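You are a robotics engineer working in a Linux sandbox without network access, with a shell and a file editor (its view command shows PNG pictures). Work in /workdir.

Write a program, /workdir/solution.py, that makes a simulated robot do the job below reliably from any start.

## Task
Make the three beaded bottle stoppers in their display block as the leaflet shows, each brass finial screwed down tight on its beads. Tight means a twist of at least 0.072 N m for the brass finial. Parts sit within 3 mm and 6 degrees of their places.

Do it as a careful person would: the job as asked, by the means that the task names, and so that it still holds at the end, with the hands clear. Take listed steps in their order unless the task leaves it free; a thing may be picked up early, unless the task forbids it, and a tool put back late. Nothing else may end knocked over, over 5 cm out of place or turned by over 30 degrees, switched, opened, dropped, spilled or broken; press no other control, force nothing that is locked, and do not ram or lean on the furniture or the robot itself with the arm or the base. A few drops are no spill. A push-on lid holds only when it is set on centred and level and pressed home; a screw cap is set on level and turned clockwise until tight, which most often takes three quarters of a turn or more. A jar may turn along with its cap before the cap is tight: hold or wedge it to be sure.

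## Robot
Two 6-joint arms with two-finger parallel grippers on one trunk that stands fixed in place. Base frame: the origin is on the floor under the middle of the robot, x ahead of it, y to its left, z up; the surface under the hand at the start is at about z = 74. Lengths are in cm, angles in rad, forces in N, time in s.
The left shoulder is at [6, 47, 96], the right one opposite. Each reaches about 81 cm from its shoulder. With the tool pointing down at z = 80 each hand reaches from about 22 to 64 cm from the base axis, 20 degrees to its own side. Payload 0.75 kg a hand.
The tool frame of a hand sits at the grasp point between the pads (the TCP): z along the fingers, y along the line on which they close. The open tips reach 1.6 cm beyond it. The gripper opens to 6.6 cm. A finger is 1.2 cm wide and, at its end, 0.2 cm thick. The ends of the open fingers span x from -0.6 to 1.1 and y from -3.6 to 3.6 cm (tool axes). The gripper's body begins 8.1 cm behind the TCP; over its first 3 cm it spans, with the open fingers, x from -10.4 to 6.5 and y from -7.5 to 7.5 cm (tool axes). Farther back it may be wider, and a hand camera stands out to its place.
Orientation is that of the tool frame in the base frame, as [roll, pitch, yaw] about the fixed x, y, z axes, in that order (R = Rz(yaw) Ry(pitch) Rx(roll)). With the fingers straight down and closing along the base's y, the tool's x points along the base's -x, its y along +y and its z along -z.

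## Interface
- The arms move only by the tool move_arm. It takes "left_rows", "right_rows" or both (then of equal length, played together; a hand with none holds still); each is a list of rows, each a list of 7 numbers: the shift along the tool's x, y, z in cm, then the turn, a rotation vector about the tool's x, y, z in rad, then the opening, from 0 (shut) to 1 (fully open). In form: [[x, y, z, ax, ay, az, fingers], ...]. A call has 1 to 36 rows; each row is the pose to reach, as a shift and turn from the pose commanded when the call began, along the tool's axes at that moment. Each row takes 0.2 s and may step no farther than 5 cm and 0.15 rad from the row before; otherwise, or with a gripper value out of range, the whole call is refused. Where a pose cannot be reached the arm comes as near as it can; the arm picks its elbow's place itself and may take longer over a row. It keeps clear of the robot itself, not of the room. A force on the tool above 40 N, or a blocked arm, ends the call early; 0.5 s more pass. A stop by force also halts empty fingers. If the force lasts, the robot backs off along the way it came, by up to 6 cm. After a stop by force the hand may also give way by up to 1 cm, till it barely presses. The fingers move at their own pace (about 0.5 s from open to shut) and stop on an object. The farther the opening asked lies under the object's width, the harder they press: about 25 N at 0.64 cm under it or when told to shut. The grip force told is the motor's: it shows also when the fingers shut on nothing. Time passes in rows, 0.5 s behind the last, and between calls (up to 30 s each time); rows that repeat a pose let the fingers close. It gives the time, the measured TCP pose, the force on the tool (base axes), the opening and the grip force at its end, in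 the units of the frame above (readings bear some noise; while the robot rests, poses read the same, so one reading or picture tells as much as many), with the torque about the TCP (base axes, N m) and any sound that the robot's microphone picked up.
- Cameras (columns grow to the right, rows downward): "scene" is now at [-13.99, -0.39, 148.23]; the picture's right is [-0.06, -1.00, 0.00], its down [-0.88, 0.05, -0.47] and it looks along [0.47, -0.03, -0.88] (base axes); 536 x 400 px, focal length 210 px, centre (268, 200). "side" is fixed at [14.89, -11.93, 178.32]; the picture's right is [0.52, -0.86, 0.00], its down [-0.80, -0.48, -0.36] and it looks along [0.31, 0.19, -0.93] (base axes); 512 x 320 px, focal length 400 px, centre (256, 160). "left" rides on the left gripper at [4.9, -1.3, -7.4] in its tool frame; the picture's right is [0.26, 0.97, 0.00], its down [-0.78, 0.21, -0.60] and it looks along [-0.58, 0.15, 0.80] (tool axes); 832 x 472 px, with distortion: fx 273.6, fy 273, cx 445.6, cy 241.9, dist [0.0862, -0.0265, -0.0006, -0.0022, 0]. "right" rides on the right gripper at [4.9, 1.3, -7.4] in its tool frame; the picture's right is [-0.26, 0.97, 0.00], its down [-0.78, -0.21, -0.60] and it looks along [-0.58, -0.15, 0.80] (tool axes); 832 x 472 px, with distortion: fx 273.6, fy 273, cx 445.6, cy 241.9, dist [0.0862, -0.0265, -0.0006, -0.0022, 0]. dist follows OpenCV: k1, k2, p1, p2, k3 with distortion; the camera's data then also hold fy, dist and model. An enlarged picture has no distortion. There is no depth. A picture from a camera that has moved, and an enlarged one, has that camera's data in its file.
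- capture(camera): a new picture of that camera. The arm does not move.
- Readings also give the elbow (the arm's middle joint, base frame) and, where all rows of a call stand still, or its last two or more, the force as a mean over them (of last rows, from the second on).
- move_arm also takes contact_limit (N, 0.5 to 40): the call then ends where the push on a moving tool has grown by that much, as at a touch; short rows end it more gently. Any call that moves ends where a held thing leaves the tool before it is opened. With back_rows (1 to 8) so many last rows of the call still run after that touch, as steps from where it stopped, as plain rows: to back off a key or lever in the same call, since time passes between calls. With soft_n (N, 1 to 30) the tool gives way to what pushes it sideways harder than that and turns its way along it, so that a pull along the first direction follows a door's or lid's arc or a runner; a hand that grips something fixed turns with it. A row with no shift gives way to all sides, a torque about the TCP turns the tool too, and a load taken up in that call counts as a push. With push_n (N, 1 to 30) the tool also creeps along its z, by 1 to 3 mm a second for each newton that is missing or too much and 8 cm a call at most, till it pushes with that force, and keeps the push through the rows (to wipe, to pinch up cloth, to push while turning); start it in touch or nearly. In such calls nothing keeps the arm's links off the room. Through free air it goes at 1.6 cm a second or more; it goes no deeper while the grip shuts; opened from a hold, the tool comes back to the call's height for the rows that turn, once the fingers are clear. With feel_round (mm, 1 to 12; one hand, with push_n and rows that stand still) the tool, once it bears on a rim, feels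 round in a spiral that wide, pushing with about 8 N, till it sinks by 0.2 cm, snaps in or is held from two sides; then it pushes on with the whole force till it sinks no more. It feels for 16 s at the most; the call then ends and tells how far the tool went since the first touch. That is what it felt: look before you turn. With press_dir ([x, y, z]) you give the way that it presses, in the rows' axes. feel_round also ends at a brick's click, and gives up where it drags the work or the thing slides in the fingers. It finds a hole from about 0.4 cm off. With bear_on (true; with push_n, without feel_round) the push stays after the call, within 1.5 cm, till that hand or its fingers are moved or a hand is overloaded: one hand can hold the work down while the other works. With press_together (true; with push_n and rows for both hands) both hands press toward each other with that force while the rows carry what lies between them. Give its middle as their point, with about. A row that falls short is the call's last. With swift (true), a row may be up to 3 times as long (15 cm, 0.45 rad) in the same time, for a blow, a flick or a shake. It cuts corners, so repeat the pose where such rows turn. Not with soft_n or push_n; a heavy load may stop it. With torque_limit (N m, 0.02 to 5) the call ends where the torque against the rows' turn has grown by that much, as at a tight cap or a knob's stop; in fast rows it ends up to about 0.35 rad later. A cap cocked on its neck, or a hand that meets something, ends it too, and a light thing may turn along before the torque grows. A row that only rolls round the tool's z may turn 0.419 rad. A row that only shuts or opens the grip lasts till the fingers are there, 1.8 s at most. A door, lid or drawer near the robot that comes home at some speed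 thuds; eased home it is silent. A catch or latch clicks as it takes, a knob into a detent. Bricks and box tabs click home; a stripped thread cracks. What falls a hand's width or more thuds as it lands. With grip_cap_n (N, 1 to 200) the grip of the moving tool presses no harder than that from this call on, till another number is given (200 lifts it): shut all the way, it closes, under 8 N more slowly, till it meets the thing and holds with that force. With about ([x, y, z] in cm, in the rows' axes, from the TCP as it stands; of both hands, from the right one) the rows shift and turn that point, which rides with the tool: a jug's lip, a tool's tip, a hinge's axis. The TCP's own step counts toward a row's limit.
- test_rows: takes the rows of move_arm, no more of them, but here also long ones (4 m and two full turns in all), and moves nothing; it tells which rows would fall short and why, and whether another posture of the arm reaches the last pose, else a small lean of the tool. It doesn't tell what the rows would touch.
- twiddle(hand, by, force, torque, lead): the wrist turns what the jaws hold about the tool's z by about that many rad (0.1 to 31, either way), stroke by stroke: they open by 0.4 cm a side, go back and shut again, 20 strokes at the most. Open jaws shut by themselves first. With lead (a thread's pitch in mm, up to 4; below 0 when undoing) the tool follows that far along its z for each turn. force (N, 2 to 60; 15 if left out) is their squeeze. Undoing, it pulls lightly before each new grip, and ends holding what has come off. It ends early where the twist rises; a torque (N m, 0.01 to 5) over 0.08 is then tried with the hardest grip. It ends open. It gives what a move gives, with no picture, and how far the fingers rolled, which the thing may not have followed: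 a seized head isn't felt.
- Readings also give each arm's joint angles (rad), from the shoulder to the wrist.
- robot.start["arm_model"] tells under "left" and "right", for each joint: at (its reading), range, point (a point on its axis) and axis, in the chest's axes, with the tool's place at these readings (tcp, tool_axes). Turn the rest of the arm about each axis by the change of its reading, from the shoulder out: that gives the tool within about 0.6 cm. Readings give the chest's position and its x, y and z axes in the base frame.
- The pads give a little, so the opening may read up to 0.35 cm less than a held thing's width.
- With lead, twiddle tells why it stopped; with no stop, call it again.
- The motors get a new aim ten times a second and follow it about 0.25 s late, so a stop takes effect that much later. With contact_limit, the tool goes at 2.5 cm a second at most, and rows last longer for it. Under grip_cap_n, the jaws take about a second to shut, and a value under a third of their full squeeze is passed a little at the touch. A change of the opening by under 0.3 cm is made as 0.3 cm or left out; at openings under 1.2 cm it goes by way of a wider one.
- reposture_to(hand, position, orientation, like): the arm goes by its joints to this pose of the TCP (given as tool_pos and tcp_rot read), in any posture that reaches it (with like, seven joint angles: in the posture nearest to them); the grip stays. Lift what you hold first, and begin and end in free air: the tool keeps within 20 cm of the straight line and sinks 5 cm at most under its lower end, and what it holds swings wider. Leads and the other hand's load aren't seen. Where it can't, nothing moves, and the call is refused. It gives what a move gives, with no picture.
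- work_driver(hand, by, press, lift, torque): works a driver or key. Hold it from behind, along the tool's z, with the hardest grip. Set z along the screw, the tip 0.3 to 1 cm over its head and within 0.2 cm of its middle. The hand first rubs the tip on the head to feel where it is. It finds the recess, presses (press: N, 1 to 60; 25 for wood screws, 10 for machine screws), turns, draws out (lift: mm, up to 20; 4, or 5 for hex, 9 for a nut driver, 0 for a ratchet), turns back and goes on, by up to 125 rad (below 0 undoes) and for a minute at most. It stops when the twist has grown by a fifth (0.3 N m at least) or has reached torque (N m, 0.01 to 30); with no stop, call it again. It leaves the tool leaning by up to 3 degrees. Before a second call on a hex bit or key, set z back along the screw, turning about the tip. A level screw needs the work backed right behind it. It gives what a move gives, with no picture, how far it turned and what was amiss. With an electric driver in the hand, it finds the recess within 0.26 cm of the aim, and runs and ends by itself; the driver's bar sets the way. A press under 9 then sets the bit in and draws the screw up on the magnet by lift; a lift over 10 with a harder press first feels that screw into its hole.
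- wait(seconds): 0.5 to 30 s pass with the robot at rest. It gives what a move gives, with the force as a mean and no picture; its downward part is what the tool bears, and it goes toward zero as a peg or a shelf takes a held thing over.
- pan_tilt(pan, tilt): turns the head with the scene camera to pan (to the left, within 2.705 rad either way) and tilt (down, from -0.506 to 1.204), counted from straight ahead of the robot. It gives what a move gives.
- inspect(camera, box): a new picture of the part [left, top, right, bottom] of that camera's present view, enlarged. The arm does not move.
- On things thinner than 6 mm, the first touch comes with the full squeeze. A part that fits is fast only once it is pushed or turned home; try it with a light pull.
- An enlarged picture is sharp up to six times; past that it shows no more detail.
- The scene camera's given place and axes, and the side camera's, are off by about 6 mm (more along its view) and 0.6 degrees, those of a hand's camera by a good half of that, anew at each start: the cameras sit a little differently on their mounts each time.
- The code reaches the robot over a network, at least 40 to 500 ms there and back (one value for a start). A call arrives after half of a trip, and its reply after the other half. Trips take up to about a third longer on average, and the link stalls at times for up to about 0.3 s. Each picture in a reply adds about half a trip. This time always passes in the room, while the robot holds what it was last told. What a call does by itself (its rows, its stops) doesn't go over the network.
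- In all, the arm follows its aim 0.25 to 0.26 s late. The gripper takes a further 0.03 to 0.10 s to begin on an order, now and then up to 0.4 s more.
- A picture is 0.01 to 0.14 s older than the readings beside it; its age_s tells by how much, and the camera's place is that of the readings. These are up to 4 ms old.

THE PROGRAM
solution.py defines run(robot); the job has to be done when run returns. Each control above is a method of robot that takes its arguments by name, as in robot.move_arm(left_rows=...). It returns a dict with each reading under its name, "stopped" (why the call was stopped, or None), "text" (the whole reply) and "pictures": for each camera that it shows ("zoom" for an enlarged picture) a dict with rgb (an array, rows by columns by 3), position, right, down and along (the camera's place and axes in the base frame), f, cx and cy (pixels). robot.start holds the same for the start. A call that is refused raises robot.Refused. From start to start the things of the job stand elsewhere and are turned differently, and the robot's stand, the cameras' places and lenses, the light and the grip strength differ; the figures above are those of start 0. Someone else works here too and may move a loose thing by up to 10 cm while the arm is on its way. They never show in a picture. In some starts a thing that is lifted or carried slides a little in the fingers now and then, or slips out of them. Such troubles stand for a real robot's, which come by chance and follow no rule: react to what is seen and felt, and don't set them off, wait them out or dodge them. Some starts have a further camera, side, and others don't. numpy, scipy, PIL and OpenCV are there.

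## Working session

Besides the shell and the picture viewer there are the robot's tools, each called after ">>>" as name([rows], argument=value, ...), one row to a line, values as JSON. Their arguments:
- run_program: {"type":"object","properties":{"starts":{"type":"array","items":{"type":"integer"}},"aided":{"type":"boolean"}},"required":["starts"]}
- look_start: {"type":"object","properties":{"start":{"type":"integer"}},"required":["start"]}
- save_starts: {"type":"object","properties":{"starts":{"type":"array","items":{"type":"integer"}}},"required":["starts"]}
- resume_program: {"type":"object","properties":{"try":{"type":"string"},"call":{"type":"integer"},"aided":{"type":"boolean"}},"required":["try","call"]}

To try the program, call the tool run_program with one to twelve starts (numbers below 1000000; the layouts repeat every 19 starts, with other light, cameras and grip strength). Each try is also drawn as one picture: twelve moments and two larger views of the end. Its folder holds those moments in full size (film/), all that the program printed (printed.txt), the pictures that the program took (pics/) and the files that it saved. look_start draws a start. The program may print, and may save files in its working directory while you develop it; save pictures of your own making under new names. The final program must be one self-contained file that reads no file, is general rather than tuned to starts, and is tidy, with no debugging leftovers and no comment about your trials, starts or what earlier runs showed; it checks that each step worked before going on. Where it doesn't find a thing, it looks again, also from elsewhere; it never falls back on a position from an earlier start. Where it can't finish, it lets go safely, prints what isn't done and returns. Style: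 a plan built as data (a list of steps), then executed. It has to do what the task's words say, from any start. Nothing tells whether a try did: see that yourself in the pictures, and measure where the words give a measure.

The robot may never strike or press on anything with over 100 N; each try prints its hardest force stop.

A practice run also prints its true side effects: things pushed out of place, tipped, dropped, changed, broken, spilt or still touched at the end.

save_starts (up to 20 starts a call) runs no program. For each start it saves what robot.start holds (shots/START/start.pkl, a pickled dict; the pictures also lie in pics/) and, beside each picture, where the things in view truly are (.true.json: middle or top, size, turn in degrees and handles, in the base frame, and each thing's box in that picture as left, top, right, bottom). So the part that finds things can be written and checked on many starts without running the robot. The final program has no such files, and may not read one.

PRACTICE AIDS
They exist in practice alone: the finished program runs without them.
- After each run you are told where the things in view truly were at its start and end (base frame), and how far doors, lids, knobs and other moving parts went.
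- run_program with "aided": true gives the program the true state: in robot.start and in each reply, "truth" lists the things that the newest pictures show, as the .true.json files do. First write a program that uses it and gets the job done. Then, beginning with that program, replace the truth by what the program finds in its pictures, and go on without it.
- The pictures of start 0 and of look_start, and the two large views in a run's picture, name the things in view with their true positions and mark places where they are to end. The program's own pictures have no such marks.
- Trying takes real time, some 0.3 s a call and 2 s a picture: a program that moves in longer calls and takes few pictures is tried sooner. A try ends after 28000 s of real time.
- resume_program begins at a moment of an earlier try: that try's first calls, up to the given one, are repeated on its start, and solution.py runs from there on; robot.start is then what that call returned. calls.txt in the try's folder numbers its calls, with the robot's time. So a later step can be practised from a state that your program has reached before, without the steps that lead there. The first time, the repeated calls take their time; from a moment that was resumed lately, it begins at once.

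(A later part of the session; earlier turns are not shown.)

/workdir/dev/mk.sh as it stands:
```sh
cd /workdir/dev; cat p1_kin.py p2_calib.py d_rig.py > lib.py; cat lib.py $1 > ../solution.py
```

```bash
cd /workdir/src; ls -la; cat mk.sh; cat a_base.py
```

```text
total 188
drwxr-xr-x 2 agent agent  4096 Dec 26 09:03 .
drwxr-xr-x 9 agent agent  4096 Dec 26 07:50 ..
-rw-r--r-- 1 agent agent 10383 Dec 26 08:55 a_base.py
-rw-r--r-- 1 agent agent  6425 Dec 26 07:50 b_calib.py
-rw-r--r-- 1 agent agent  8600 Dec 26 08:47 c_shapes.py
-rw-r--r-- 1 agent agent  7887 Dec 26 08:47 d_fit.py
-rw-r--r-- 1 agent agent  3536 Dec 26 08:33 dv.py
-rw-r--r-- 1 agent agent 10175 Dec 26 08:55 e_room.py
-rw-r--r-- 1 agent agent   129 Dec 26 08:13 env.py
-rw-r--r-- 1 agent agent  5078 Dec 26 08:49 f_cell.py
-rw-r--r-- 1 agent agent 12084 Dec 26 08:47 g_sight.py
-rw-r--r-- 1 agent agent  7430 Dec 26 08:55 h_planner.py
-rw-r--r-- 1 agent agent   151 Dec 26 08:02 mk.sh
-rw-r--r-- 1 agent agent  2489 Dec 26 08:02 mock.py
-rw-r--r-- 1 agent agent  1688 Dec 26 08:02 spy.py
-rw-r--r-- 1 agent agent   746 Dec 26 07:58 t1.py
-rw-r--r-- 1 agent agent  1392 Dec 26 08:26 t10.py
-rw-r--r-- 1 agent agent  1803 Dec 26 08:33 t11.py
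-rw-r--r-- 1 agent agent   780 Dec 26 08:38 t12.py
-rw-r--r-- 1 agent agent  1409 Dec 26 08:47 t13.py
-rw-r--r-- 1 agent agent   659 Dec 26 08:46 t14.py
-rw-r--r-- 1 agent agent  2043 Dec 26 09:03 t15.py
-rw-r--r-- 1 agent agent  1149 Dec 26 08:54 t16.py
-rw-r--r-- 1 agent agent   671 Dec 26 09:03 t17.py
-rw-r--r-- 1 agent agent   219 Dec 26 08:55 t18.py
-rw-r--r-- 1 agent agent  1747 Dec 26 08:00 t2.py
-rw-r--r-- 1 agent agent  1816 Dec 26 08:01 t3.py
-rw-r--r-- 1 agent agent   276 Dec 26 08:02 t4.py
-rw-r--r-- 1 agent agent   909 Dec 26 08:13 t5.py
-rw-r--r-- 1 agent agent  3152 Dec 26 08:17 t6.py
-rw-r--r-- 1 agent agent  1119 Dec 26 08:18 t7.py
-rw-r--r-- 1 agent agent  1078 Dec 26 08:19 t8.py
-rw-r--r-- 1 agent agent  1379 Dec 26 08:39 t9.py
-rw-r--r-- 1 agent agent  1127 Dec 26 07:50 t_kin.py
-rw-r--r-- 1 agent agent  2853 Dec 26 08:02 x1.py
cd /workdir/src; cat a_base.py b_calib.py c_shapes.py d_fit.py e_room.py f_cell.py $(ls g_*.py h_*.py i_*.py j_*.py 2>/dev/null) "$@" > ../solution.py
"""Assemble three beaded bottle stoppers in their display block.

Lengths are in cm, angles in rad and forces in N, all in the robot's base frame.
"""
import heapq
import itertools
from dataclasses import dataclass, field

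import cv2
import numpy as np
from scipy.optimize import linear_sum_assignment
from scipy.spatial import ConvexHull
from scipy.spatial.transform import Rotation

HANDS = ("left", "right")
EX, EY, UP = np.eye(3)
DEG = np.pi / 180
FULL_OPEN = 6.6
TABLE_HEIGHT = 74.0


class Trouble(Exception):
    """A step did not go as planned."""


# ------------------------------------------------------------------ geometry

def norm(v):
    return np.sqrt(np.square(v).sum(-1))


def unit(v):
    return np.asarray(v, float) / np.maximum(norm(v), 1e-12)[..., None]


def spin(vector):
    """Rotation matrix of a rotation vector."""
    return cv2.Rodrigues(np.asarray(vector, float))[0]


def spin_of(matrix):
    """Rotation vector of a rotation matrix."""
    return Rotation.from_matrix(matrix).as_rotvec()


def about(axis, angles):
    """Rotation matrices about the base axis with that index."""
    i, j = (axis + 1) % 3, (axis + 2) % 3
    matrix = np.zeros(np.shape(angles) + (3, 3))
    matrix[..., axis, axis] = 1
    matrix[..., i, i] = matrix[..., j, j] = np.cos(angles)
    matrix[..., j, i] = np.sin(angles)
    matrix[..., i, j] = -np.sin(angles)
    return matrix


def angle_between(a, b):
    return np.arccos(np.clip(unit(a) @ unit(b), -1, 1))


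def swing(a, b):
    """Shortest rotation that takes direction a to direction b."""
    return spin(unit(np.cross(a, b)) * angle_between(a, b))


def wrap(angle, period=2 * np.pi):
    return (angle + period / 2) % period - period / 2


def level(heading):
    return np.array([np.cos(heading), np.sin(heading), 0.0])


def heading_of(v):
    return np.arctan2(v[1], v[0])


def aim(heading, lean):
    """Tool axes with level jaws, the fingers leaning from straight down toward a heading."""
    return about(2, heading) @ about(1, np.pi - lean)


@dataclass
class Pose:
    p: np.ndarray
    R: np.ndarray = field(default_factory=lambda: np.eye(3))

    def __matmul__(self, other):
        return Pose(self.p + self.R @ other.p, self.R @ other.R)

    @property
    def axis(self):
        return self.R[..., 2]

    def inverse(self):
        return Pose(-self.R.T @ self.p, self.R.T)

    def place(self, points):
        return np.asarray(points, float) @ self.R.T + self.p

    def local(self, points):
        return (np.asarray(points, float) - self.p) @ self.R

    def shifted(self, by):
        return Pose(self.p + by, self.R)

    def raised(self, height):
        return self.shifted(UP * height)

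    def nudged(self, gap):
        """Turned on the spot and shifted, by a turn and a shift in base axes."""
        return Pose(self.p + gap[3:], spin(gap[:3]) @ self.R)

    def gap_to(self, other):
        return np.r_[spin_of(other.R @ self.R.T), other.p - self.p]

    def toward(self, other, share):
        return self.nudged(share * self.gap_to(other))


# ---------------------------------------------------------------- kinematics

class Kinematics:
    """One arm: shoulder, elbow and a roll-bend-roll wrist, and how far it lies from its readings."""

    JOINTS = [0, 1, 3, 4, 5, 6]
    # Spread of the error terms: joint zeros, sag of four joints, camera turn and shift.
    ERROR_SPREAD = np.r_[[1.5 * DEG] * 3, [3 * DEG] * 3, [0.5 * DEG] * 4, [0.4 * DEG] * 3, [0.3] * 3]

    def __init__(self, model, chest):
        points = np.array(model["point"])[self.JOINTS] + chest
        mirror = np.sign(model["axis"][0][2])
        self.signs = np.array([mirror, 1, 1, mirror, 1, mirror])
        self.limits = np.sort(np.array(model["range"])[self.JOINTS] * self.signs[:, None])
        yaw, pitch = self.joints_of(model["at"])[:2]
        self.shoulder = points[1]
        self.upper = (points[2] - points[1]) @ about(2, yaw) @ about(1, pitch) * [1, 0, 1]
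        self.fore, self.hand = norm(points[4] - points[2]), norm(np.array(model["tcp"]) + chest - points[4])
        self.reach = norm(self.upper) + self.fore
        self.errors = np.zeros(len(self.ERROR_SPREAD))

    def joints_of(self, reading):
        return np.array(reading)[self.JOINTS] * self.signs

    def links(self, q):
        """Elbow, wrist and tool pose at one set of joint angles or at many."""
        q = np.asarray(q)
        heading = about(2, q[..., 0])
        forearm = heading @ about(1, q[..., 1] + q[..., 2])
        axes = forearm @ about(2, q[..., 3]) @ about(1, q[..., 4]) @ about(2, q[..., 5])
        elbow = self.shoulder + heading @ about(1, q[..., 1]) @ self.upper
        wrist = elbow + self.fore * forearm[..., 2]
        return elbow, wrist, Pose(wrist + self.hand * axes[..., 2], axes)

    def tool(self, q):
        return self.links(q)[2]

    def spare(self, pose):
        """How much farther the wrist could stretch than this pose needs."""
        return self.reach - norm(pose.p - self.hand * pose.axis - self.shoulder)

    def solutions(self, pose, margin=0.12):
        """The elbow-up joint angles that reach a pose, with the wrist bent either way."""
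        wrist = pose.p - self.hand * pose.axis - self.shoulder
        span, upper = norm(wrist), norm(self.upper)
        if not 10 < span < self.reach:
            return []
        slope = np.arctan2(norm(wrist[:2]), wrist[2])
        rise = np.arccos((upper ** 2 + span ** 2 - self.fore ** 2) / (2 * upper * span))
        drop = np.arccos((self.fore ** 2 + span ** 2 - upper ** 2) / (2 * self.fore * span))
        yaw, pitch = heading_of(wrist), slope - rise - np.arctan2(self.upper[0], self.upper[2])
        rest = (about(2, yaw) @ about(1, slope + drop)).T @ pose.R
        roll, twist = np.arctan2(rest[1, 2], rest[0, 2]), np.arctan2(rest[2, 1], -rest[2, 0])
        bend = np.arccos(np.clip(rest[2, 2], -1, 1))
        wrists = [(roll, bend, twist), (wrap(roll + np.pi), -bend, wrap(twist + np.pi))]
        found = [np.array([yaw, pitch, slope + drop - pitch, *angles]) for angles in wrists]
        lower, upper = self.limits.T + self.errors[:6] + margin * np.outer([1, -1], [1, 0.25, 1, 1, 1, 1])
        return [q for q in found if np.all((lower < q) & (q < upper))]

    def solve(self, pose, near, margin=0.12):
        """The solution nearest to the given angles, or None out of reach."""
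        return min(self.solutions(pose, margin), key=lambda q: norm(q - near), default=None)

    def loads(self, q):
        """Gravity's torque on shoulder, elbow, forearm roll and wrist bend, in units of a usual load."""
        elbow, wrist, tool = self.links(q)
        upper, fore, hand = elbow - self.shoulder, wrist - elbow, 8 * tool.axis
        across = about(2, q[0])[:, 1]
        bend_axis = spin(unit(fore) * q[3]) @ across
        levers = np.array([2.5 * upper + 1.5 * fore + hand, 1.5 * fore + hand, hand, hand])
        axes = np.array([across, across, unit(fore), bend_axis])
        return (axes[:, 1] * levers[:, 0] - axes[:, 0] * levers[:, 1]) / [70, 40, 8, 8]

    def bend(self, q, errors=None):
        """How far the true joint angles lie from these readings."""
        errors = self.errors if errors is None else errors
        return errors[:6] + np.r_[0, errors[6:10] * self.loads(q), 0]

    def reading_for(self, q):
        return q - self.bend(q - self.errors[:6])

    def true_camera(self, q, told, errors=None):
        errors = self.errors if errors is None else errors
        mount = Pose(errors[13:16], spin(errors[10:13])) @ self.tool(q).inverse() @ told
        return self.tool(q + self.bend(q, errors)) @ mount

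    def lead(self, q, motion):
        """How far an aim must lie from the joints, against their sag and friction, to move them that way."""
        shoulder, elbow = self.loads(q)[:2]
        sag = np.array([0, -0.5 - 14 * shoulder, -1 - 7 * elbow, 0, 0, 0])
        friction = np.array([1.5, 1 + 9.5 * abs(shoulder), 6.5 + 1.5 * abs(elbow), 3, 3, 3])
        return 1e-3 * (sag + friction * np.clip(motion / [0.001, 0.0015, 0.002, 0.003, 0.003, 0.003], -1, 1))


# ------------------------------------------------------------------- cameras

class View:
    """A picture with the camera that took it."""

    def __init__(self, picture, camera):
        self.camera, self.joints, self.screens = camera, None, []
        self.rgb = np.ascontiguousarray(picture["rgb"], np.uint8)
        axes = np.array([picture["right"], picture["down"], picture["along"]], float).T
        self.told = self.pose = Pose(np.array(picture["position"], float), spin(spin_of(axes)))
        self.focal = np.array([picture["f"], picture.get("fy", picture["f"])], float)
        self.centre = np.array([picture["cx"], picture["cy"]], float) - 0.5
        self.lens = np.array(picture.get("dist", np.zeros(5)), float)
        self.size = np.array(self.rgb.shape[1::-1])

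    def project(self, points):
        local = self.pose.local(points)
        flat = local[..., :2] / np.maximum(local[..., 2:], 1e-3)
        if self.lens.any():
            k1, k2, p1, p2, _ = self.lens
            x, y = flat[..., 0], flat[..., 1]
            r2 = np.minimum(x * x + y * y, 3.2)
            gain = 1 + k1 * r2 + k2 * r2 * r2
            flat = np.stack([x * gain + 2 * p1 * x * y + p2 * (r2 + 2 * x * x),
                             y * gain + 2 * p2 * x * y + p1 * (r2 + 2 * y * y)], -1)
        return flat * self.focal + self.centre

    def flat(self, pixels):
        """Pixels as points on the plane one unit ahead of the camera."""
        flat = (np.asarray(pixels, float).reshape(-1, 2) - self.centre) / self.focal
        if self.lens.any():
            flat = cv2.undistortPointsIter(flat[:, None], np.eye(3), self.lens, None, None, (3, 30, 1e-9))[:, 0]
        return flat

    def shows(self, points, margin=0):
        pixels = self.project(points)
        ahead = self.pose.local(points)[..., 2] > 1
        return ahead & np.all((pixels >= margin) & (pixels < self.size - 1 - margin), axis=-1)

    def scale_at(self, point):
        """Pixels per cm at that point."""
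        return self.focal[0] / self.pose.local(point)[..., 2]


def meet(origins, rays):
    """The point nearest to all the rays."""
    across = np.eye(3) - rays[:, :, None] * rays[:, None, :]
    return np.linalg.solve(across.sum(0) + 1e-9 * np.eye(3), np.einsum("nij,nj->i", across, origins))
```

```bash
cd /workdir/src; cat c_shapes.py; cat d_fit.py
```

```text
# -------------------------------------------------------------------- shapes

def lathe(profile, sides=32):
    """Corners of a body turned about z from a list of (radius, height)."""
    return np.array([radius * level(turn) + height * UP
                     for radius, height in profile for turn in np.arange(sides) * 2 * np.pi / sides])


def arc(radius, middle, first, last, steps):
    """Profile of a ball between two latitudes."""
    return [(radius * np.cos(a), middle + radius * np.sin(a)) for a in np.linspace(first, last, steps)]


def corners_of(*spans):
    return np.array(list(itertools.product(*spans)), float)


def circle(radius, centre, facing=None):
    """Edge samples of a circle on a face, or round a wall when no facing is given."""
    return np.array([[centre + radius * out, np.cross(UP, out) * radius * np.pi / 16] + 2 * [
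        out if facing is None else facing] for out in lathe([(1, 0)])])


class Body:
    """A convex body: the planes of its faces, and edge samples as (point, run, normal, other normal)."""

    def __init__(self, corners, pitch=0.16):
        hull, edges = ConvexHull(corners), []
        for face, neighbours in enumerate(hull.neighbors):
            for k, other in enumerate(neighbours):
                normals = hull.equations[[face, other], :3]
                if other > face and normals[0] @ normals[1] < 0.9999:
                    start, end = corners[np.delete(hull.simplices[face], k)]
                    count = int(np.ceil(norm(end - start) / pitch))
                    run = (end - start) / count
                    edges += [[start + run * (n + 0.5), run, *normals] for n in range(count)]
        self.corners, self.edges = corners, np.array(edges)
        self.planes = np.unique(hull.equations.round(4), axis=0)
        self.middle, self.half = (corners.max(0) + corners.min(0)) / 2, np.ptp(corners, axis=0) / 2
        self.radius = norm(corners - self.middle).max()
        widest = norm((corners - self.middle)[:, :2]).max()
        self.rounding = widest if widest < 1.2 * self.half[:2].min() else 0

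    def hides(self, eye, points, swell):
        """Which of the points lie behind the body, once that is grown by the swell."""
        rays = points - eye
        near = norm(np.cross(unit(rays), self.middle - eye)) < self.radius + swell
        rates = rays[near] @ self.planes[:, :3].T
        times = (swell - self.planes @ np.r_[eye, 1]) / np.where(rates == 0, 1e-9, rates)
        near[near] = np.where(rates < 0, times, 0).max(1, initial=0) < np.where(rates < 0, 1, times).min(1, initial=1)
        return near


class Shape:
    """A thing made of convex bodies, with the lines that show on it.

    A part also has the attitudes in which it rests, the height of its seat over the block, and its grip:
    the width, the height on the part, and how far beyond the TCP that height is held.
    """

    def __init__(self, name, bodies, lines=(), padding=0.2, attitudes=(), seat=0.0, width=0.0, hold=0.0, depth=0.95,
                 reversible=True):
        self.name, self.bodies, self.padding, self.attitudes, self.seat = name, bodies, padding, attitudes, seat
        self.width, self.hold, self.depth, self.reversible = width, hold, depth, reversible
        self.edges = np.concatenate([body.edges for body in bodies] + list(lines))
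        fold = np.sum(self.edges[:, 2] * self.edges[:, 3], axis=1)
        self.sharp = (fold < np.cos(32 * DEG)) | (fold > 0.99999)
        self.corners = np.concatenate([body.corners for body in bodies])
        self.bottom, self.top = self.corners[:, 2].min(), self.corners[:, 2].max()
        self.radius = norm(self.corners).max()
        self.balls = np.array([(0, 0, body.middle[2] + z * max(body.half[2] - body.half[0], 0), body.half[0])
                               for body in bodies for z in (-1, 0, 1)])

    def standing(self, place, axes, ground):
        """The pose in which it rests on the ground with those axes."""
        return Pose(np.r_[place[:2], ground - (self.corners @ axes[2]).min()], axes)


def bore(radius):
    return [circle(radius, 0.9 * end * UP, end * UP) for end in (-1, 1)]


def rounded_box(half, radius):
    corner = np.unique(abs(lathe(arc(radius, 0, 0, np.pi / 2, 4), 12)).round(6), axis=0)
    return np.concatenate([(corner + half - radius) * signs for signs in corners_of(*[(-1, 1)] * 3)])


def leaning(tilt, step, whole=360):
    """Axes whose z is tilted by so many degrees, toward headings a step apart."""
    return [about(2, heading * DEG) @ about(1, tilt * DEG) for heading in range(0, whole, step)]


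CUBE = Shape("cube", [Body(rounded_box(np.array([0.925, 0.925, 0.895]), 0.1))], bore(0.29),
             attitudes=leaning(0, 15, 90) + leaning(90, 15, 180), seat=2.3, width=1.85)
ROUND = Shape("round", [Body(lathe(arc(1.146, 0, -0.9, 0.9, 9)))], bore(0.345),
              attitudes=leaning(0, 360) + leaning(55, 24) + leaning(75, 24) + leaning(90, 20, 180), seat=4.1, width=2.3)
BARREL = Shape("barrel", [Body(lathe([(0.755, 0.9 * end), (0.865, 0.785 * end), (0.865, 0.54 * end), (0.81, 0.45 * end)]))
                          for end in (-1, 1)] + [Body(lathe([(0.81, -0.45), (0.865, -0.36), (0.865, 0.36), (0.81, 0.45)]))],
               bore(0.34), attitudes=leaning(0, 360) + leaning(90, 18, 180), seat=5.9, width=1.73)
FINIAL = Shape("finial", [Body(lathe([(0.81, -0.85), (0.81, 0.15)] + [(r, 0.15 + 0.77 * z) for r, z in arc(0.795, 0, 0.2, 1.45, 6)]))],
               [circle(0.81, 0.15 * UP)], attitudes=leaning(0, 360) + leaning(90, 18) + leaning(180, 360), seat=7.65, width=1.6, depth=1.08, reversible=False)
STEM = Shape("stem", [Body(lathe([(1.5, -1.9), (1.5, -0.7)], 6)), Body(lathe([(0.19, -0.7), (0.19, 5.33)], 16)),
                      Body(lathe([(0.55, -5.34), (0.81, -4.94), (0.88, -1.9)]))]
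             + [Body(lathe([(0.94, z - 0.14), (0.94, z + 0.14)])) for z in (-3.0, -3.7, -4.4)],
             attitudes=leaning(88, 12), seat=2.1, width=3.0, hold=-1.35, depth=0.7, reversible=False)
HOLES = np.outer([7, 0, -7], EY)
BLOCK = Shape("block", [Body(corners_of((-3.16, 3.16), (-10.98, 10.98), (-3.55, 0)), 0.4),
                        Body(corners_of((-3.95, 3.95), (-11.5, 11.5), (-4.2, -3.55)), 0.4)],
              [circle(1.025, hole, UP) for hole in HOLES])
BOARD = Shape("board", [Body(corners_of((-16, 16), (-40, 40), (-1.2, -0.2)), 1.0),
                        Body(corners_of((-15.6, 15.6), (-39.6, 39.6), (-0.2, 0)), 1.0)], padding=0)
TABLE = Shape("table", [Body(corners_of((-45, 45), (-150, 150), (-9, 0)), 99)], padding=0)
LEAFLET = Shape("leaflet", [Body(corners_of((0, 0.2), (-21, 21), (0.25, 30.25)), 1.0)], padding=0.4)
REST = Shape("rest", [Body(corners_of((0, 1.3), (-1.2, 1.2), (-4.6, 3.2)), 9)], padding=0)
FINGERS = [Shape("finger", [
    Body(np.r_[corners_of((-0.3, 0.7), (0, 0.2 * side), (1.6,)), corners_of((-2.8, 2.0), (0, 2.7 * side), (-4.8,))], 9),
    Body(np.r_[corners_of((0, 2.75), (0, 2.9 * side), (-6, -4.2)), corners_of((-2, 2.3), (0, 2.9 * side), (-8,))], 9)])
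    for side in (-1, 1)]


def fingers_of(tool, opening):
    return [(finger, tool @ Pose(EY * side * opening / 2)) for finger, side in zip(FINGERS, (-1, 1))]


def hidden(points, camera, things, swell):
    """Which of the points any of the things hides from a camera at that pose."""
    behind = np.zeros(len(points), bool)
    for shape, pose in things:
        eye, local = pose.local(camera.p), pose.local(points)
        for body in shape.bodies:
            behind |= body.hides(eye, local, swell)
    return behind


def outline(things, view, screens=(), count=120):
    """Evenly spread samples of the things' edges that show: points, pixels and normals in the picture."""
    edges = []
    for shape, pose in things:
        ahead = np.einsum("nsj,nj->ns", shape.edges[:, 2:], unit(pose.local(view.pose.p) - shape.edges[:, 0]))
        rim = ahead.prod(1) < 0
        edge = shape.edges[rim | (shape.sharp & (ahead.min(1) > 0.1))]
        edges.append(np.stack([pose.place(edge[:, 0]), edge[:, 1] @ pose.R.T], 1))
    points, runs = np.concatenate(edges).transpose(1, 0, 2)
    runs = view.project(points + runs / 2) - view.project(points - runs / 2)
    lengths = np.cumsum(norm(runs) * view.shows(points, 3))
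    picks = np.searchsorted(lengths, (np.arange(count) + 0.5) / count * lengths[-1])
    picks = picks[view.shows(points[picks], 3)]
    picks = picks[~hidden(points[picks], view.pose, things, -0.02)]
    picks = picks[~hidden(points[picks], view.pose, screens, 0.08)]
    return points[picks], view.project(points[picks]), unit(runs[picks, ::-1] * [1, -1])


# ------------------------------------------------------------- model fitting

BEARINGS = 8


def spread(turn, shift, axes=np.eye(3)):
    """How far a pose may be off: turns about and shifts along those axes, one column for each."""
    return np.kron(np.eye(2), axes) * np.r_[np.ones(3) * turn, np.ones(3) * shift]


def moved(pivot, step):
    """The motion that turns about the pivot and shifts it."""
    return Pose(pivot).nudged(step) @ Pose(-pivot)


def flow(view, points, pivot, modes):
    """How the points' pixels move with each mode."""
    motion = np.cross(modes[:3].T[:, None], points - pivot) + modes[3:].T[:, None]
    return (view.project(points + 0.01 * motion) - view.project(points)) * 100


class Patch:
    """The edges in a part of a picture, at a scale where the given length spans about a pixel."""

    def __init__(self, view, centre, radius, grain, screens):
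        self.view, scale = view, view.scale_at(centre)
        self.screens = [thing for thing in view.screens + screens if hidden(centre[None], view.pose, [thing], radius)[0]]
        self.zoom = min(1.5, 1 / (grain * scale))
        self.corner = np.clip(view.project(centre) - 1.5 * radius * scale, 0, view.size - 8).astype(int)
        end = np.clip(view.project(centre) + 1.5 * radius * scale, self.corner + 8, view.size).astype(int)
        image = np.sqrt(view.rgb[self.corner[1]:end[1], self.corner[0]:end[0]] + np.float32(10))
        image = cv2.resize(image, None, fx=self.zoom, fy=self.zoom,
                           interpolation=cv2.INTER_AREA if self.zoom < 1 else cv2.INTER_CUBIC)
        image = cv2.GaussianBlur(image, (0, 0), 0.6 * max(1, self.zoom))
        self.slopes = np.concatenate([cv2.Scharr(image, -1, *way, scale=1 / 32) for way in ((1, 0), (0, 1))], axis=2)
        self.faint = 0.05 + 1.5 * np.percentile(norm(self.slopes), 25)
        self.maps = {}

    def local(self, pixels):
        return (pixels - self.corner + 0.5) * self.zoom - 0.5

    def crests(self, pixels, normals, reach):
        """Along each normal: offsets, and the strength of the edges that cross it there."""
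        offsets = np.arange(-reach - 1, reach + 1.1, 0.5)
        spots = (self.local(pixels)[:, None] + offsets[:, None] * normals[:, None]).astype(np.float32)
        slopes = np.stack([cv2.remap(np.ascontiguousarray(half), spots, None, cv2.INTER_LINEAR)
                           for half in np.split(self.slopes, 2, axis=2)], -1)
        across = norm(np.einsum("nscj,nj->nsc", slopes, normals))
        along = norm(np.einsum("nscj,nj->nsc", slopes, normals[:, ::-1] * [1, -1]))
        before, here, after = across[:, :-2], across[:, 1:-1], across[:, 2:]
        crest = (here > before) & (here >= after)
        fine = np.where(crest, (after - before) / np.maximum(4 * here - 2 * before - 2 * after, 1e-6), 0)
        strength = np.maximum(here - along[:, 1:-1], 0) ** 2 * crest
        return offsets[1:-1] + 0.5 * fine, strength / (strength + self.faint ** 2)

    def nearness(self, reach):
        """For each bearing of a normal: how near each pixel lies to a strong edge of that bearing."""
        if reach not in self.maps:
            rows, columns = np.indices(self.slopes.shape[:2], np.float32)
            maps = []
            for bearing in np.arange(BEARINGS) * np.pi / BEARINGS:
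                c, s = np.float32([np.cos(bearing), np.sin(bearing)])
                across = norm(c * self.slopes[..., :3] + s * self.slopes[..., 3:])
                along = norm(s * self.slopes[..., :3] - c * self.slopes[..., 3:])
                beside = [cv2.remap(across, columns + way * c, rows + way * s, cv2.INTER_LINEAR) for way in (-1, 1)]
                strength = np.maximum(across - 1.5 * along, 0) ** 2 * (across >= np.maximum(*beside))
                strength /= strength + np.float32(2 * self.faint) ** 2
                grown = cv2.dilate(strength, cv2.getStructuringElement(cv2.MORPH_ELLIPSE, (2 * reach + 1,) * 2))
                maps.append(cv2.GaussianBlur(grown, (0, 0), 0.7 * reach))
            self.maps[reach] = np.array(maps)
        return self.maps[reach]


@dataclass
class Fit:
    motion: Pose
    score: float


def search(things, pivot, modes, patches, rounds=((2, 1200), (2, 400), (1, 400), (1, 300))):
    """A random search over the modes for the state in which the things' outlines meet most edges."""
    random, count = np.random.default_rng(0), modes.shape[1]
    state, root = np.zeros(count), 1.2 * np.eye(count)
    for reach, tries in rounds:
        motion, steps = moved(pivot, modes @ state), random.normal(size=(tries, count)) @ root
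        steps[0] = 0
        scores, total = np.zeros(tries), 1
        for patch in patches:
            points, pixels, normals = outline([(shape, motion @ pose) for shape, pose in things], patch.view, patch.screens, 60)
            flows = flow(patch.view, points, motion.place(pivot), modes) * patch.zoom
            maps = patch.nearness(reach)
            spots = np.rint(patch.local(pixels) + np.tensordot(steps, flows, 1)).astype(int)
            spots = np.clip(spots, 0, np.array(maps.shape[:0:-1]) - 1)
            bearings = np.rint(heading_of(normals.T) / np.pi * BEARINGS).astype(int) % BEARINGS
            scores += maps[bearings, spots[..., 1], spots[..., 0]].sum(1)
            total += len(points)
        best = np.argsort(0.004 * norm(state + steps) ** 2 - scores / total)[:16]
        scatter = steps[best] - steps[best[0]]
        state, root = state + steps[best[0]], np.linalg.cholesky(scatter.T @ scatter / 24 + 1e-3 * np.eye(count)).T
    return state, scores[best[0]] / total


def polish(things, pivot, modes, patches, state, reaches):
    """Least squares on the edges next to the outlines. Gives the state and the share of outline that is met."""
    for reach in reaches:
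        motion = moved(pivot, modes @ state)
        normal, pull, met, total = np.eye(len(state)), -state, 0.0, 10.0
        for patch in patches:
            points, pixels, normals = outline([(shape, motion @ pose) for shape, pose in things], patch.view, patch.screens)
            if len(points):
                offsets, strength = patch.crests(pixels, normals, np.ceil(2 * reach))
                weights = strength * np.exp(-0.5 * (offsets / reach) ** 2)
                rows, best = np.arange(len(points)), weights.argmax(1)
                weight, miss = weights[rows, best], offsets[rows, best]
                rates = np.einsum("mnj,nj->nm", flow(patch.view, points, motion.place(pivot), modes), normals) * patch.zoom
                normal += rates.T * weight @ rates / reach ** 2
                pull += rates.T * weight @ miss / reach ** 2
                met, total = met + weight.sum(), total + len(points)
        state = state + np.linalg.solve(normal, pull)
    return state, met / total


class Looker:
    """Fits models to the pictures of one place."""

    def __init__(self, views, centre, radius, screens=(), grains=(0.1, 0.04)):
        self.views = [view for view in views if view.pose.local(centre)[2] > 3]
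        self.coarse, self.fine = ([Patch(view, centre, radius, grain, list(screens)) for view in self.views]
                                  for grain in grains)

    def glance(self, shape, pose, slack):
        """Roughly how well the shape fits when it is only shifted."""
        modes = spread(0, slack)[:, 3:5]
        return search([(shape, pose)], pose.p, modes, self.coarse, ((1, 600),))[1]

    def fit(self, things, pivot, modes, seek=True):
        modes = modes[:, norm(modes.T) > 0]
        state = np.zeros(modes.shape[1])
        if seek:
            state, _ = search(things, pivot, modes, self.coarse)
        state, _ = polish(things, pivot, modes, self.coarse, state, (1.5, 1.0))
        state, score = polish(things, pivot, modes, self.fine, state, (2.0, 1.4, 1.0, 1.0))
        return Fit(moved(pivot, modes @ state), score)
```

```bash
cd /workdir/src; cat e_room.py; cat f_cell.py
```

```text
# ---------------------------------------------------------------- collisions

def finger_balls():
    """Balls (x, y, z, radius) that fill the finger on the tool's +y side."""
    balls = []
    for z in (1.48, 1.1, 0.7, 0.2, -0.5, -1.4, -2.5, -3.8, -5.2, -6.8):
        share = min((1.6 - z) / 6.3, 1)
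        radius = 0.1 + 1.35 * share
        balls += [(x, radius, z, radius)
                  for x in np.linspace(-0.3 - 2.9 * share + radius, 0.7 + 2.3 * share - radius, 4)]
    return np.array(balls)


FINGER_BALLS = finger_balls()
HAND_BALLS = np.array([(x, y, -9.0, 1.9) for x in (-1.2, 1.2) for y in np.linspace(-6.4, 6.4, 7)]
                      + [(x, y, z, 1.7) for x, z in ((5.2, -8.4), (3.4, -9.6)) for y in (-1.3, 1.3)]
                      + [(x, y, z, 2.5) for x, z in ((-4.5, -12.5), (-7.4, -12.0), (-9.7, -11.9)) for y in (-1.5, 1.5)]
                      + [(0, 0, z, 4.2) for z in (-13, -16.5, -20)])


class Obstacles:
    """Things as prisms with rounded sides, and the balls of an arm that stands by."""

    def __init__(self, things, balls):
        prisms = [(pose.place(body.middle), pose.R, body.half - [body.rounding, body.rounding, 0], body.rounding,
                   shape.padding) for shape, pose in things for body in shape.bodies]
        prisms += [(ball[:3], np.eye(3), np.zeros(3), 0, ball[3] + 1.5) for ball in balls]
        self.middles, self.axes, self.halves, self.roundings, self.paddings = map(np.array, zip(*prisms))
        self.halves = np.maximum(self.halves, 0)

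    def distances(self, points, which=slice(None)):
        over = abs((points - self.middles[which, None]) @ self.axes[which]) - self.halves[which, None]
        beside = (np.hypot(np.maximum(over[..., 0], 0), np.maximum(over[..., 1], 0))
                  + np.minimum(np.maximum(over[..., 0], over[..., 1]), 0) - self.roundings[which, None])
        return (np.hypot(np.maximum(beside, 0), np.maximum(over[..., 2], 0))
                + np.minimum(np.maximum(beside, over[..., 2]), 0) - self.paddings[which, None])

    def gaps(self, balls, enough=2.5):
        """The free room round each of these balls, up to enough."""
        anchors = balls[::12, :3]
        spans = norm(balls[:, None, :3] - anchors)
        near = self.distances(anchors).min(1) < np.max(spans.min(1) + balls[:, 3]) + enough
        return np.minimum(self.distances(balls[:, :3], near).min(0, initial=np.inf) - balls[:, 3], enough)


# ---------------------------------------------------------------------- arms

class Arm:
    """An arm and its hand, driven in true joint angles."""

    STRIDE = np.array([3.0, 0.11, 0.16])

    def __init__(self, robot, hand, readings):
        self.robot, self.hand, self.readings = robot, hand, readings
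        self.side = 1 if hand == "left" else -1
        self.kinematics = Kinematics(robot.start["arm_model"][hand], np.array(robot.start["chest position"]))
        self.lens = View(robot.start["pictures"][hand], hand)
        self.mount = self.told.inverse() @ self.lens.told
        self.aimed, self.target, self.width = self.told, self.joints, FULL_OPEN
        self.trim, self.load = np.zeros(6), None

    def reading(self, name):
        return self.readings[f"{self.hand}_{name}"]

    @property
    def told(self):
        return Pose(np.array(self.reading("tool_pos")), Rotation.from_euler("xyz", self.reading("tcp_rot")).as_matrix())

    @property
    def read_joints(self):
        """The joint readings, made finer by those of the tool."""
        rough = self.kinematics.joints_of(self.reading("joint angles"))
        fine = self.kinematics.solve(self.told, rough, -1.0)
        return rough if fine is None or norm(fine - rough) > 0.2 else fine

    @property
    def joints(self):
        return self.read_joints + self.kinematics.bend(self.read_joints)

    @property
    def pose(self):
        return self.kinematics.tool(self.joints)

    @property
    def opening(self):
        return self.reading("opening")

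    def call(self, name, **arguments):
        try:
            reply = getattr(self.robot, name)(**arguments)
        except self.robot.Refused as refusal:
            raise Trouble(f"{name} was refused: {refusal}") from None
        self.readings.update({key: value for key, value in reply.items() if key != "pictures"})
        return reply

    def balls(self, q, opening, load=None):
        """Balls that hold the arm at these joint angles, with a part (shape, pose in the hand) if given."""
        elbow, wrist, tool = self.kinematics.links(q)
        finger = FINGER_BALLS + [0, opening / 2, 0, 0]
        hand = [finger, finger * [1, -1, 1, 1], HAND_BALLS]
        if load:
            hand.append(np.c_[load[1].place(load[0].balls[:, :3]), load[0].balls[:, 3]])
        hand = np.concatenate(hand)
        links = np.r_[np.linspace(wrist, elbow, 7)[1:], np.linspace(elbow, self.kinematics.shoulder, 5)[1:]]
        return np.r_[np.c_[tool.place(hand[:, :3]), hand[:, 3]], np.c_[links, np.full(len(links), 4.5)]]

    def solve(self, pose, near=None):
        q = self.kinematics.solve(pose, self.target if near is None else near, 0.0)
        if q is None:
            raise Trouble(f"the {self.hand} hand can't reach {pose.p.round(1)}")
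        return q

    def sweep(self, start, end):
        """Joint angles along a straight line in the joints, a row apart."""
        dense = np.linspace(start, end, 25)
        tools = self.kinematics.tool(dense)
        turns = norm(np.diff(tools.R, axis=0).reshape(-1, 9)) / np.sqrt(2)
        steps = np.c_[norm(np.diff(tools.p, axis=0)), turns, abs(np.diff(dense, axis=0)).max(1)]
        rows = np.r_[0, np.cumsum((steps / self.STRIDE).max(1) + 1e-9)]
        marks = np.linspace(0, rows[-1], int(rows[-1]) + 2)[1:]
        return [start + (end - start) * share for share in np.interp(marks, rows, np.linspace(0, 1, 25))]

    def trace(self, poses):
        """Joint angles that follow these poses from the present target on."""
        path = [self.target]
        for pose in poses:
            q = self.solve(pose, path[-1])
            if abs(q - path[-1]).max() > 1.2:
                raise Trouble(f"the {self.hand} wrist would flip")
            path.append(q)
        return path[1:]

    def follow(self, path, free=True):
        """Play joint angles as rows. In free air, what is left of the way teaches the trim."""
        last, aims = self.read_joints, []
        for q in path:
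            q = self.kinematics.reading_for(q)
            aims.append(self.kinematics.tool(q + self.kinematics.lead(q, q - last) + self.trim))
            last = q
        self.play(aims + aims[-1:])
        self.target = path[-1]
        if free and abs(last - self.read_joints).max() < 0.1:
            self.trim = np.clip(self.trim + 0.35 * (last - self.read_joints), -0.04, 0.04)

    def play(self, aims):
        poses = [self.aimed]
        for pose in aims:
            gap = poses[-1].gap_to(pose)
            count = int(max(norm(gap[:3]) / 0.145, norm(gap[3:]) / 4.8)) + 1
            poses += [poses[-1].toward(pose, (n + 1) / count) for n in range(count)]
        for first in range(1, len(poses), 36):
            batch = poses[first:first + 36]
            rows = [np.r_[self.aimed.local(pose.p), spin_of(self.aimed.R.T @ pose.R), self.width / FULL_OPEN].tolist()
                    for pose in batch]
            stopped = self.call("move_arm", **{f"{self.hand}_rows": rows})["stopped"]
            self.aimed = batch[-1]
            if stopped:
                self.aimed, self.target = self.told, self.joints
                raise Trouble(f"the {self.hand} arm stopped: {stopped}")

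    def reposture(self, q):
        """Let the robot go to these joint angles by itself, which also sets its aim afresh."""
        reading = self.kinematics.reading_for(q)
        pose, like = self.kinematics.tool(reading), np.insert(reading * self.kinematics.signs, 2, 0)
        stopped = self.call("reposture_to", hand=self.hand, position=pose.p.tolist(), like=like.tolist(),
                            orientation=Rotation.from_matrix(pose.R).as_euler("xyz").tolist())["stopped"]
        self.aimed, self.target = (self.told, self.joints) if stopped else (pose, q)

    def line(self, *stations, pace=1.0, free=True):
        """Go straight through these poses, so many cm a row."""
        poses = [self.kinematics.tool(self.target)]
        for station in stations:
            gap = poses[-1].gap_to(station)
            count = int(max(norm(gap[:3]) / 0.1, norm(gap[3:]) / pace)) + 1
            poses += [poses[-1].toward(station, (n + 1) / count) for n in range(count)]
        self.follow(self.trace(poses[1:]), free)

    def settle(self, pose, tolerance, point=np.zeros(3), tries=4):
        """Go on until the readings put that point of the tool where the pose has it."""
        for _ in range(tries):
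            if norm(self.pose.place(point) - pose.place(point)) < tolerance:
                break
            self.line(pose)

    def grip(self, width):
        self.width = min(width, FULL_OPEN)
        self.play([self.aimed])

    def camera_at(self, q):
        reading = self.kinematics.reading_for(q)
        return self.kinematics.true_camera(reading, self.kinematics.tool(reading) @ self.mount)

    def look(self, points=None):
        """A picture from the hand's camera, enlarged to the given points."""
        if points is None:
            view = View(self.call("capture", camera=self.hand)["pictures"][self.hand], self.hand)
        else:
            self.lens.pose, size = self.camera_at(self.joints), self.lens.size
            pixels = self.lens.project(points)
            half = size * np.clip(np.max(np.ptp(pixels, axis=0) / size), 1 / 6, 1) / 2
            middle = np.clip((pixels.min(0) + pixels.max(0)) / 2, half, size - half)
            box = np.rint(np.r_[middle - half, middle + half]).astype(int).tolist()
            view = View(self.call("inspect", camera=self.hand, box=box)["pictures"]["zoom"], self.hand)
        view.joints, view.screens = self.read_joints, fingers_of(self.pose, self.opening)
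        view.pose = self.kinematics.true_camera(view.joints, view.told)
        return view


# ---------------------------------------------------------------- work place

TRAVEL_GAP = 2.0
PARKING = (30, 44, 104, -52, 30)
EASY_JOINTS = np.array([0, 0, 1.4, 0, 1.5, 0])
TRUNK = Shape("trunk", [Body(corners_of((-20, 10), (-20, 20), (0, 160)), 999)])
UNEXPLORED = Shape("unexplored", [Body(corners_of((0, 99), (-99, 99), (0, 83)), 999)])


@dataclass(eq=False)
class Part:
    shape: Shape
    colour: str
    pose: Pose = None
    hole: int = None

    def __str__(self):
        return f"{self.colour} {self.shape.name}"


class Cell:
    """Both arms and what is known of the table, with the ways between its things."""

    def __init__(self, robot, parts):
        readings = {key: value for key, value in robot.start.items() if key != "pictures"}
        self.arms = [Arm(robot, hand, readings) for hand in HANDS]
        self.parts, self.block, self.board, self.leaflet = parts, None, None, None
        self.fixtures = [(UNEXPLORED, Pose(np.zeros(3)))]
        self.table = Pose(np.array([60, 0, TABLE_HEIGHT]))

    def other(self, arm):
        return self.arms[arm is self.arms[0]]

    def ground(self, places):
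        """Height of the surface at these places."""
        height = self.table.p[2]
        for shape, pose in ((BOARD, self.board), (BLOCK, self.block)):
            offsets = (np.asarray(places)[..., :2] - pose.p[:2]) @ pose.R[:2, :2]
            height = np.where(np.all(abs(offsets) < shape.bodies[0].half[:2] + 0.3, axis=-1), pose.p[2], height)
        return height

    def things(self, without=()):
        known = [(TABLE, self.table), (BOARD, self.board), (BLOCK, self.block), (LEAFLET, self.leaflet)]
        known += [(part.shape, part.pose) for part in self.parts if part not in without]
        return [(shape, pose) for shape, pose in known if pose is not None] + self.fixtures

    def screens(self, without=()):
        """The things that can hide a part from a camera."""
        return [(shape, pose) for shape, pose in self.things(without) if shape not in (TABLE, BOARD, LEAFLET, REST)]

    def seat(self, shape, hole):
        return self.block.place(HOLES[hole] + shape.seat * UP)

    def obstacles(self, arm, without=(), parked=False):
        """All that this arm must keep off, with the other arm where it is or where it parks."""
        other = self.other(arm)
        balls = other.balls(self.station(other, *PARKING) if parked else other.target, FULL_OPEN)
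        return Obstacles(self.things(without) + [(TRUNK, Pose(np.zeros(3)))], balls[4::2])

    def station(self, arm, x, y, z, heading, lean):
        """Joint angles for a place that is given for the left hand, in cm and degrees."""
        pose = Pose(np.array([x, arm.side * y, z], float), aim(arm.side * heading * DEG, lean * DEG))
        return arm.solve(pose, EASY_JOINTS)

    def route(self, arm, goal):
        """The shortest of some sweeps to the goal that stay clear, directly or over higher places."""
        obstacles, kinematics = self.obstacles(arm), arm.kinematics
        opening = max(arm.opening, arm.width)

        def gap(q):
            return obstacles.gaps(arm.balls(q, opening, arm.load)).min()

        def exits(q):
            higher = [kinematics.solve(kinematics.tool(q).raised(height), q) for height in (4, 8, 14)]
            higher += [q - [0, angle, 0, 0, 0, 0] for angle in (0.12, 0.25, 0.45)]
            return [q] + [way for way in higher if way is not None and abs(way - q).max() < 1]

        def clear(i, j):
            if (i, j) not in sweeps:
                path = arm.sweep(stops[i], stops[j])
                halves = np.linspace([stops[i]] + path[:-1], path, 3)[1:].reshape(-1, 6)
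                sweeps[i, j] = all(gap(q) >= min(TRAVEL_GAP, *(free - 0.1 + 0.15 * norm(kinematics.tool(q).p - place)
                                                               for place, free in ends)) for q in halves) and path
            return sweeps[i, j]

        ends, sweeps = [(kinematics.tool(q).p, gap(q)) for q in (arm.target, goal)], {}
        outs, ins = exits(arm.target), exits(goal)
        stops = outs + ins + [self.station(arm, *PARKING)]
        ways = [list(dict.fromkeys([0, i, *home, j, len(outs)])) for home in ([], [len(stops) - 1])
                for i in range(len(outs)) for j in range(len(outs), len(outs) + len(ins))]
        for way in sorted(ways, key=lambda way: sum(norm(stops[i] - stops[j]) + 0.1 for i, j in zip(way, way[1:]))):
            if all(clear(i, j) for i, j in zip(way, way[1:])):
                return [q for i, j in zip(way, way[1:]) for q in sweeps[i, j]]
        raise Trouble(f"no clear way for the {arm.hand} arm")

    def travel(self, arm, goal):
        self.park(self.other(arm))
        self.go(arm, goal)

    def go(self, arm, goal):
        if abs(arm.target - goal).max() > 1e-3:
            arm.follow(self.route(arm, goal))
        if abs(arm.joints - goal).max() > 0.5:
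            arm.reposture(goal)

    def park(self, arm):
        home = self.station(arm, *PARKING)
        if abs(arm.target - home).max() > 0.15:
            self.go(arm, home)
```

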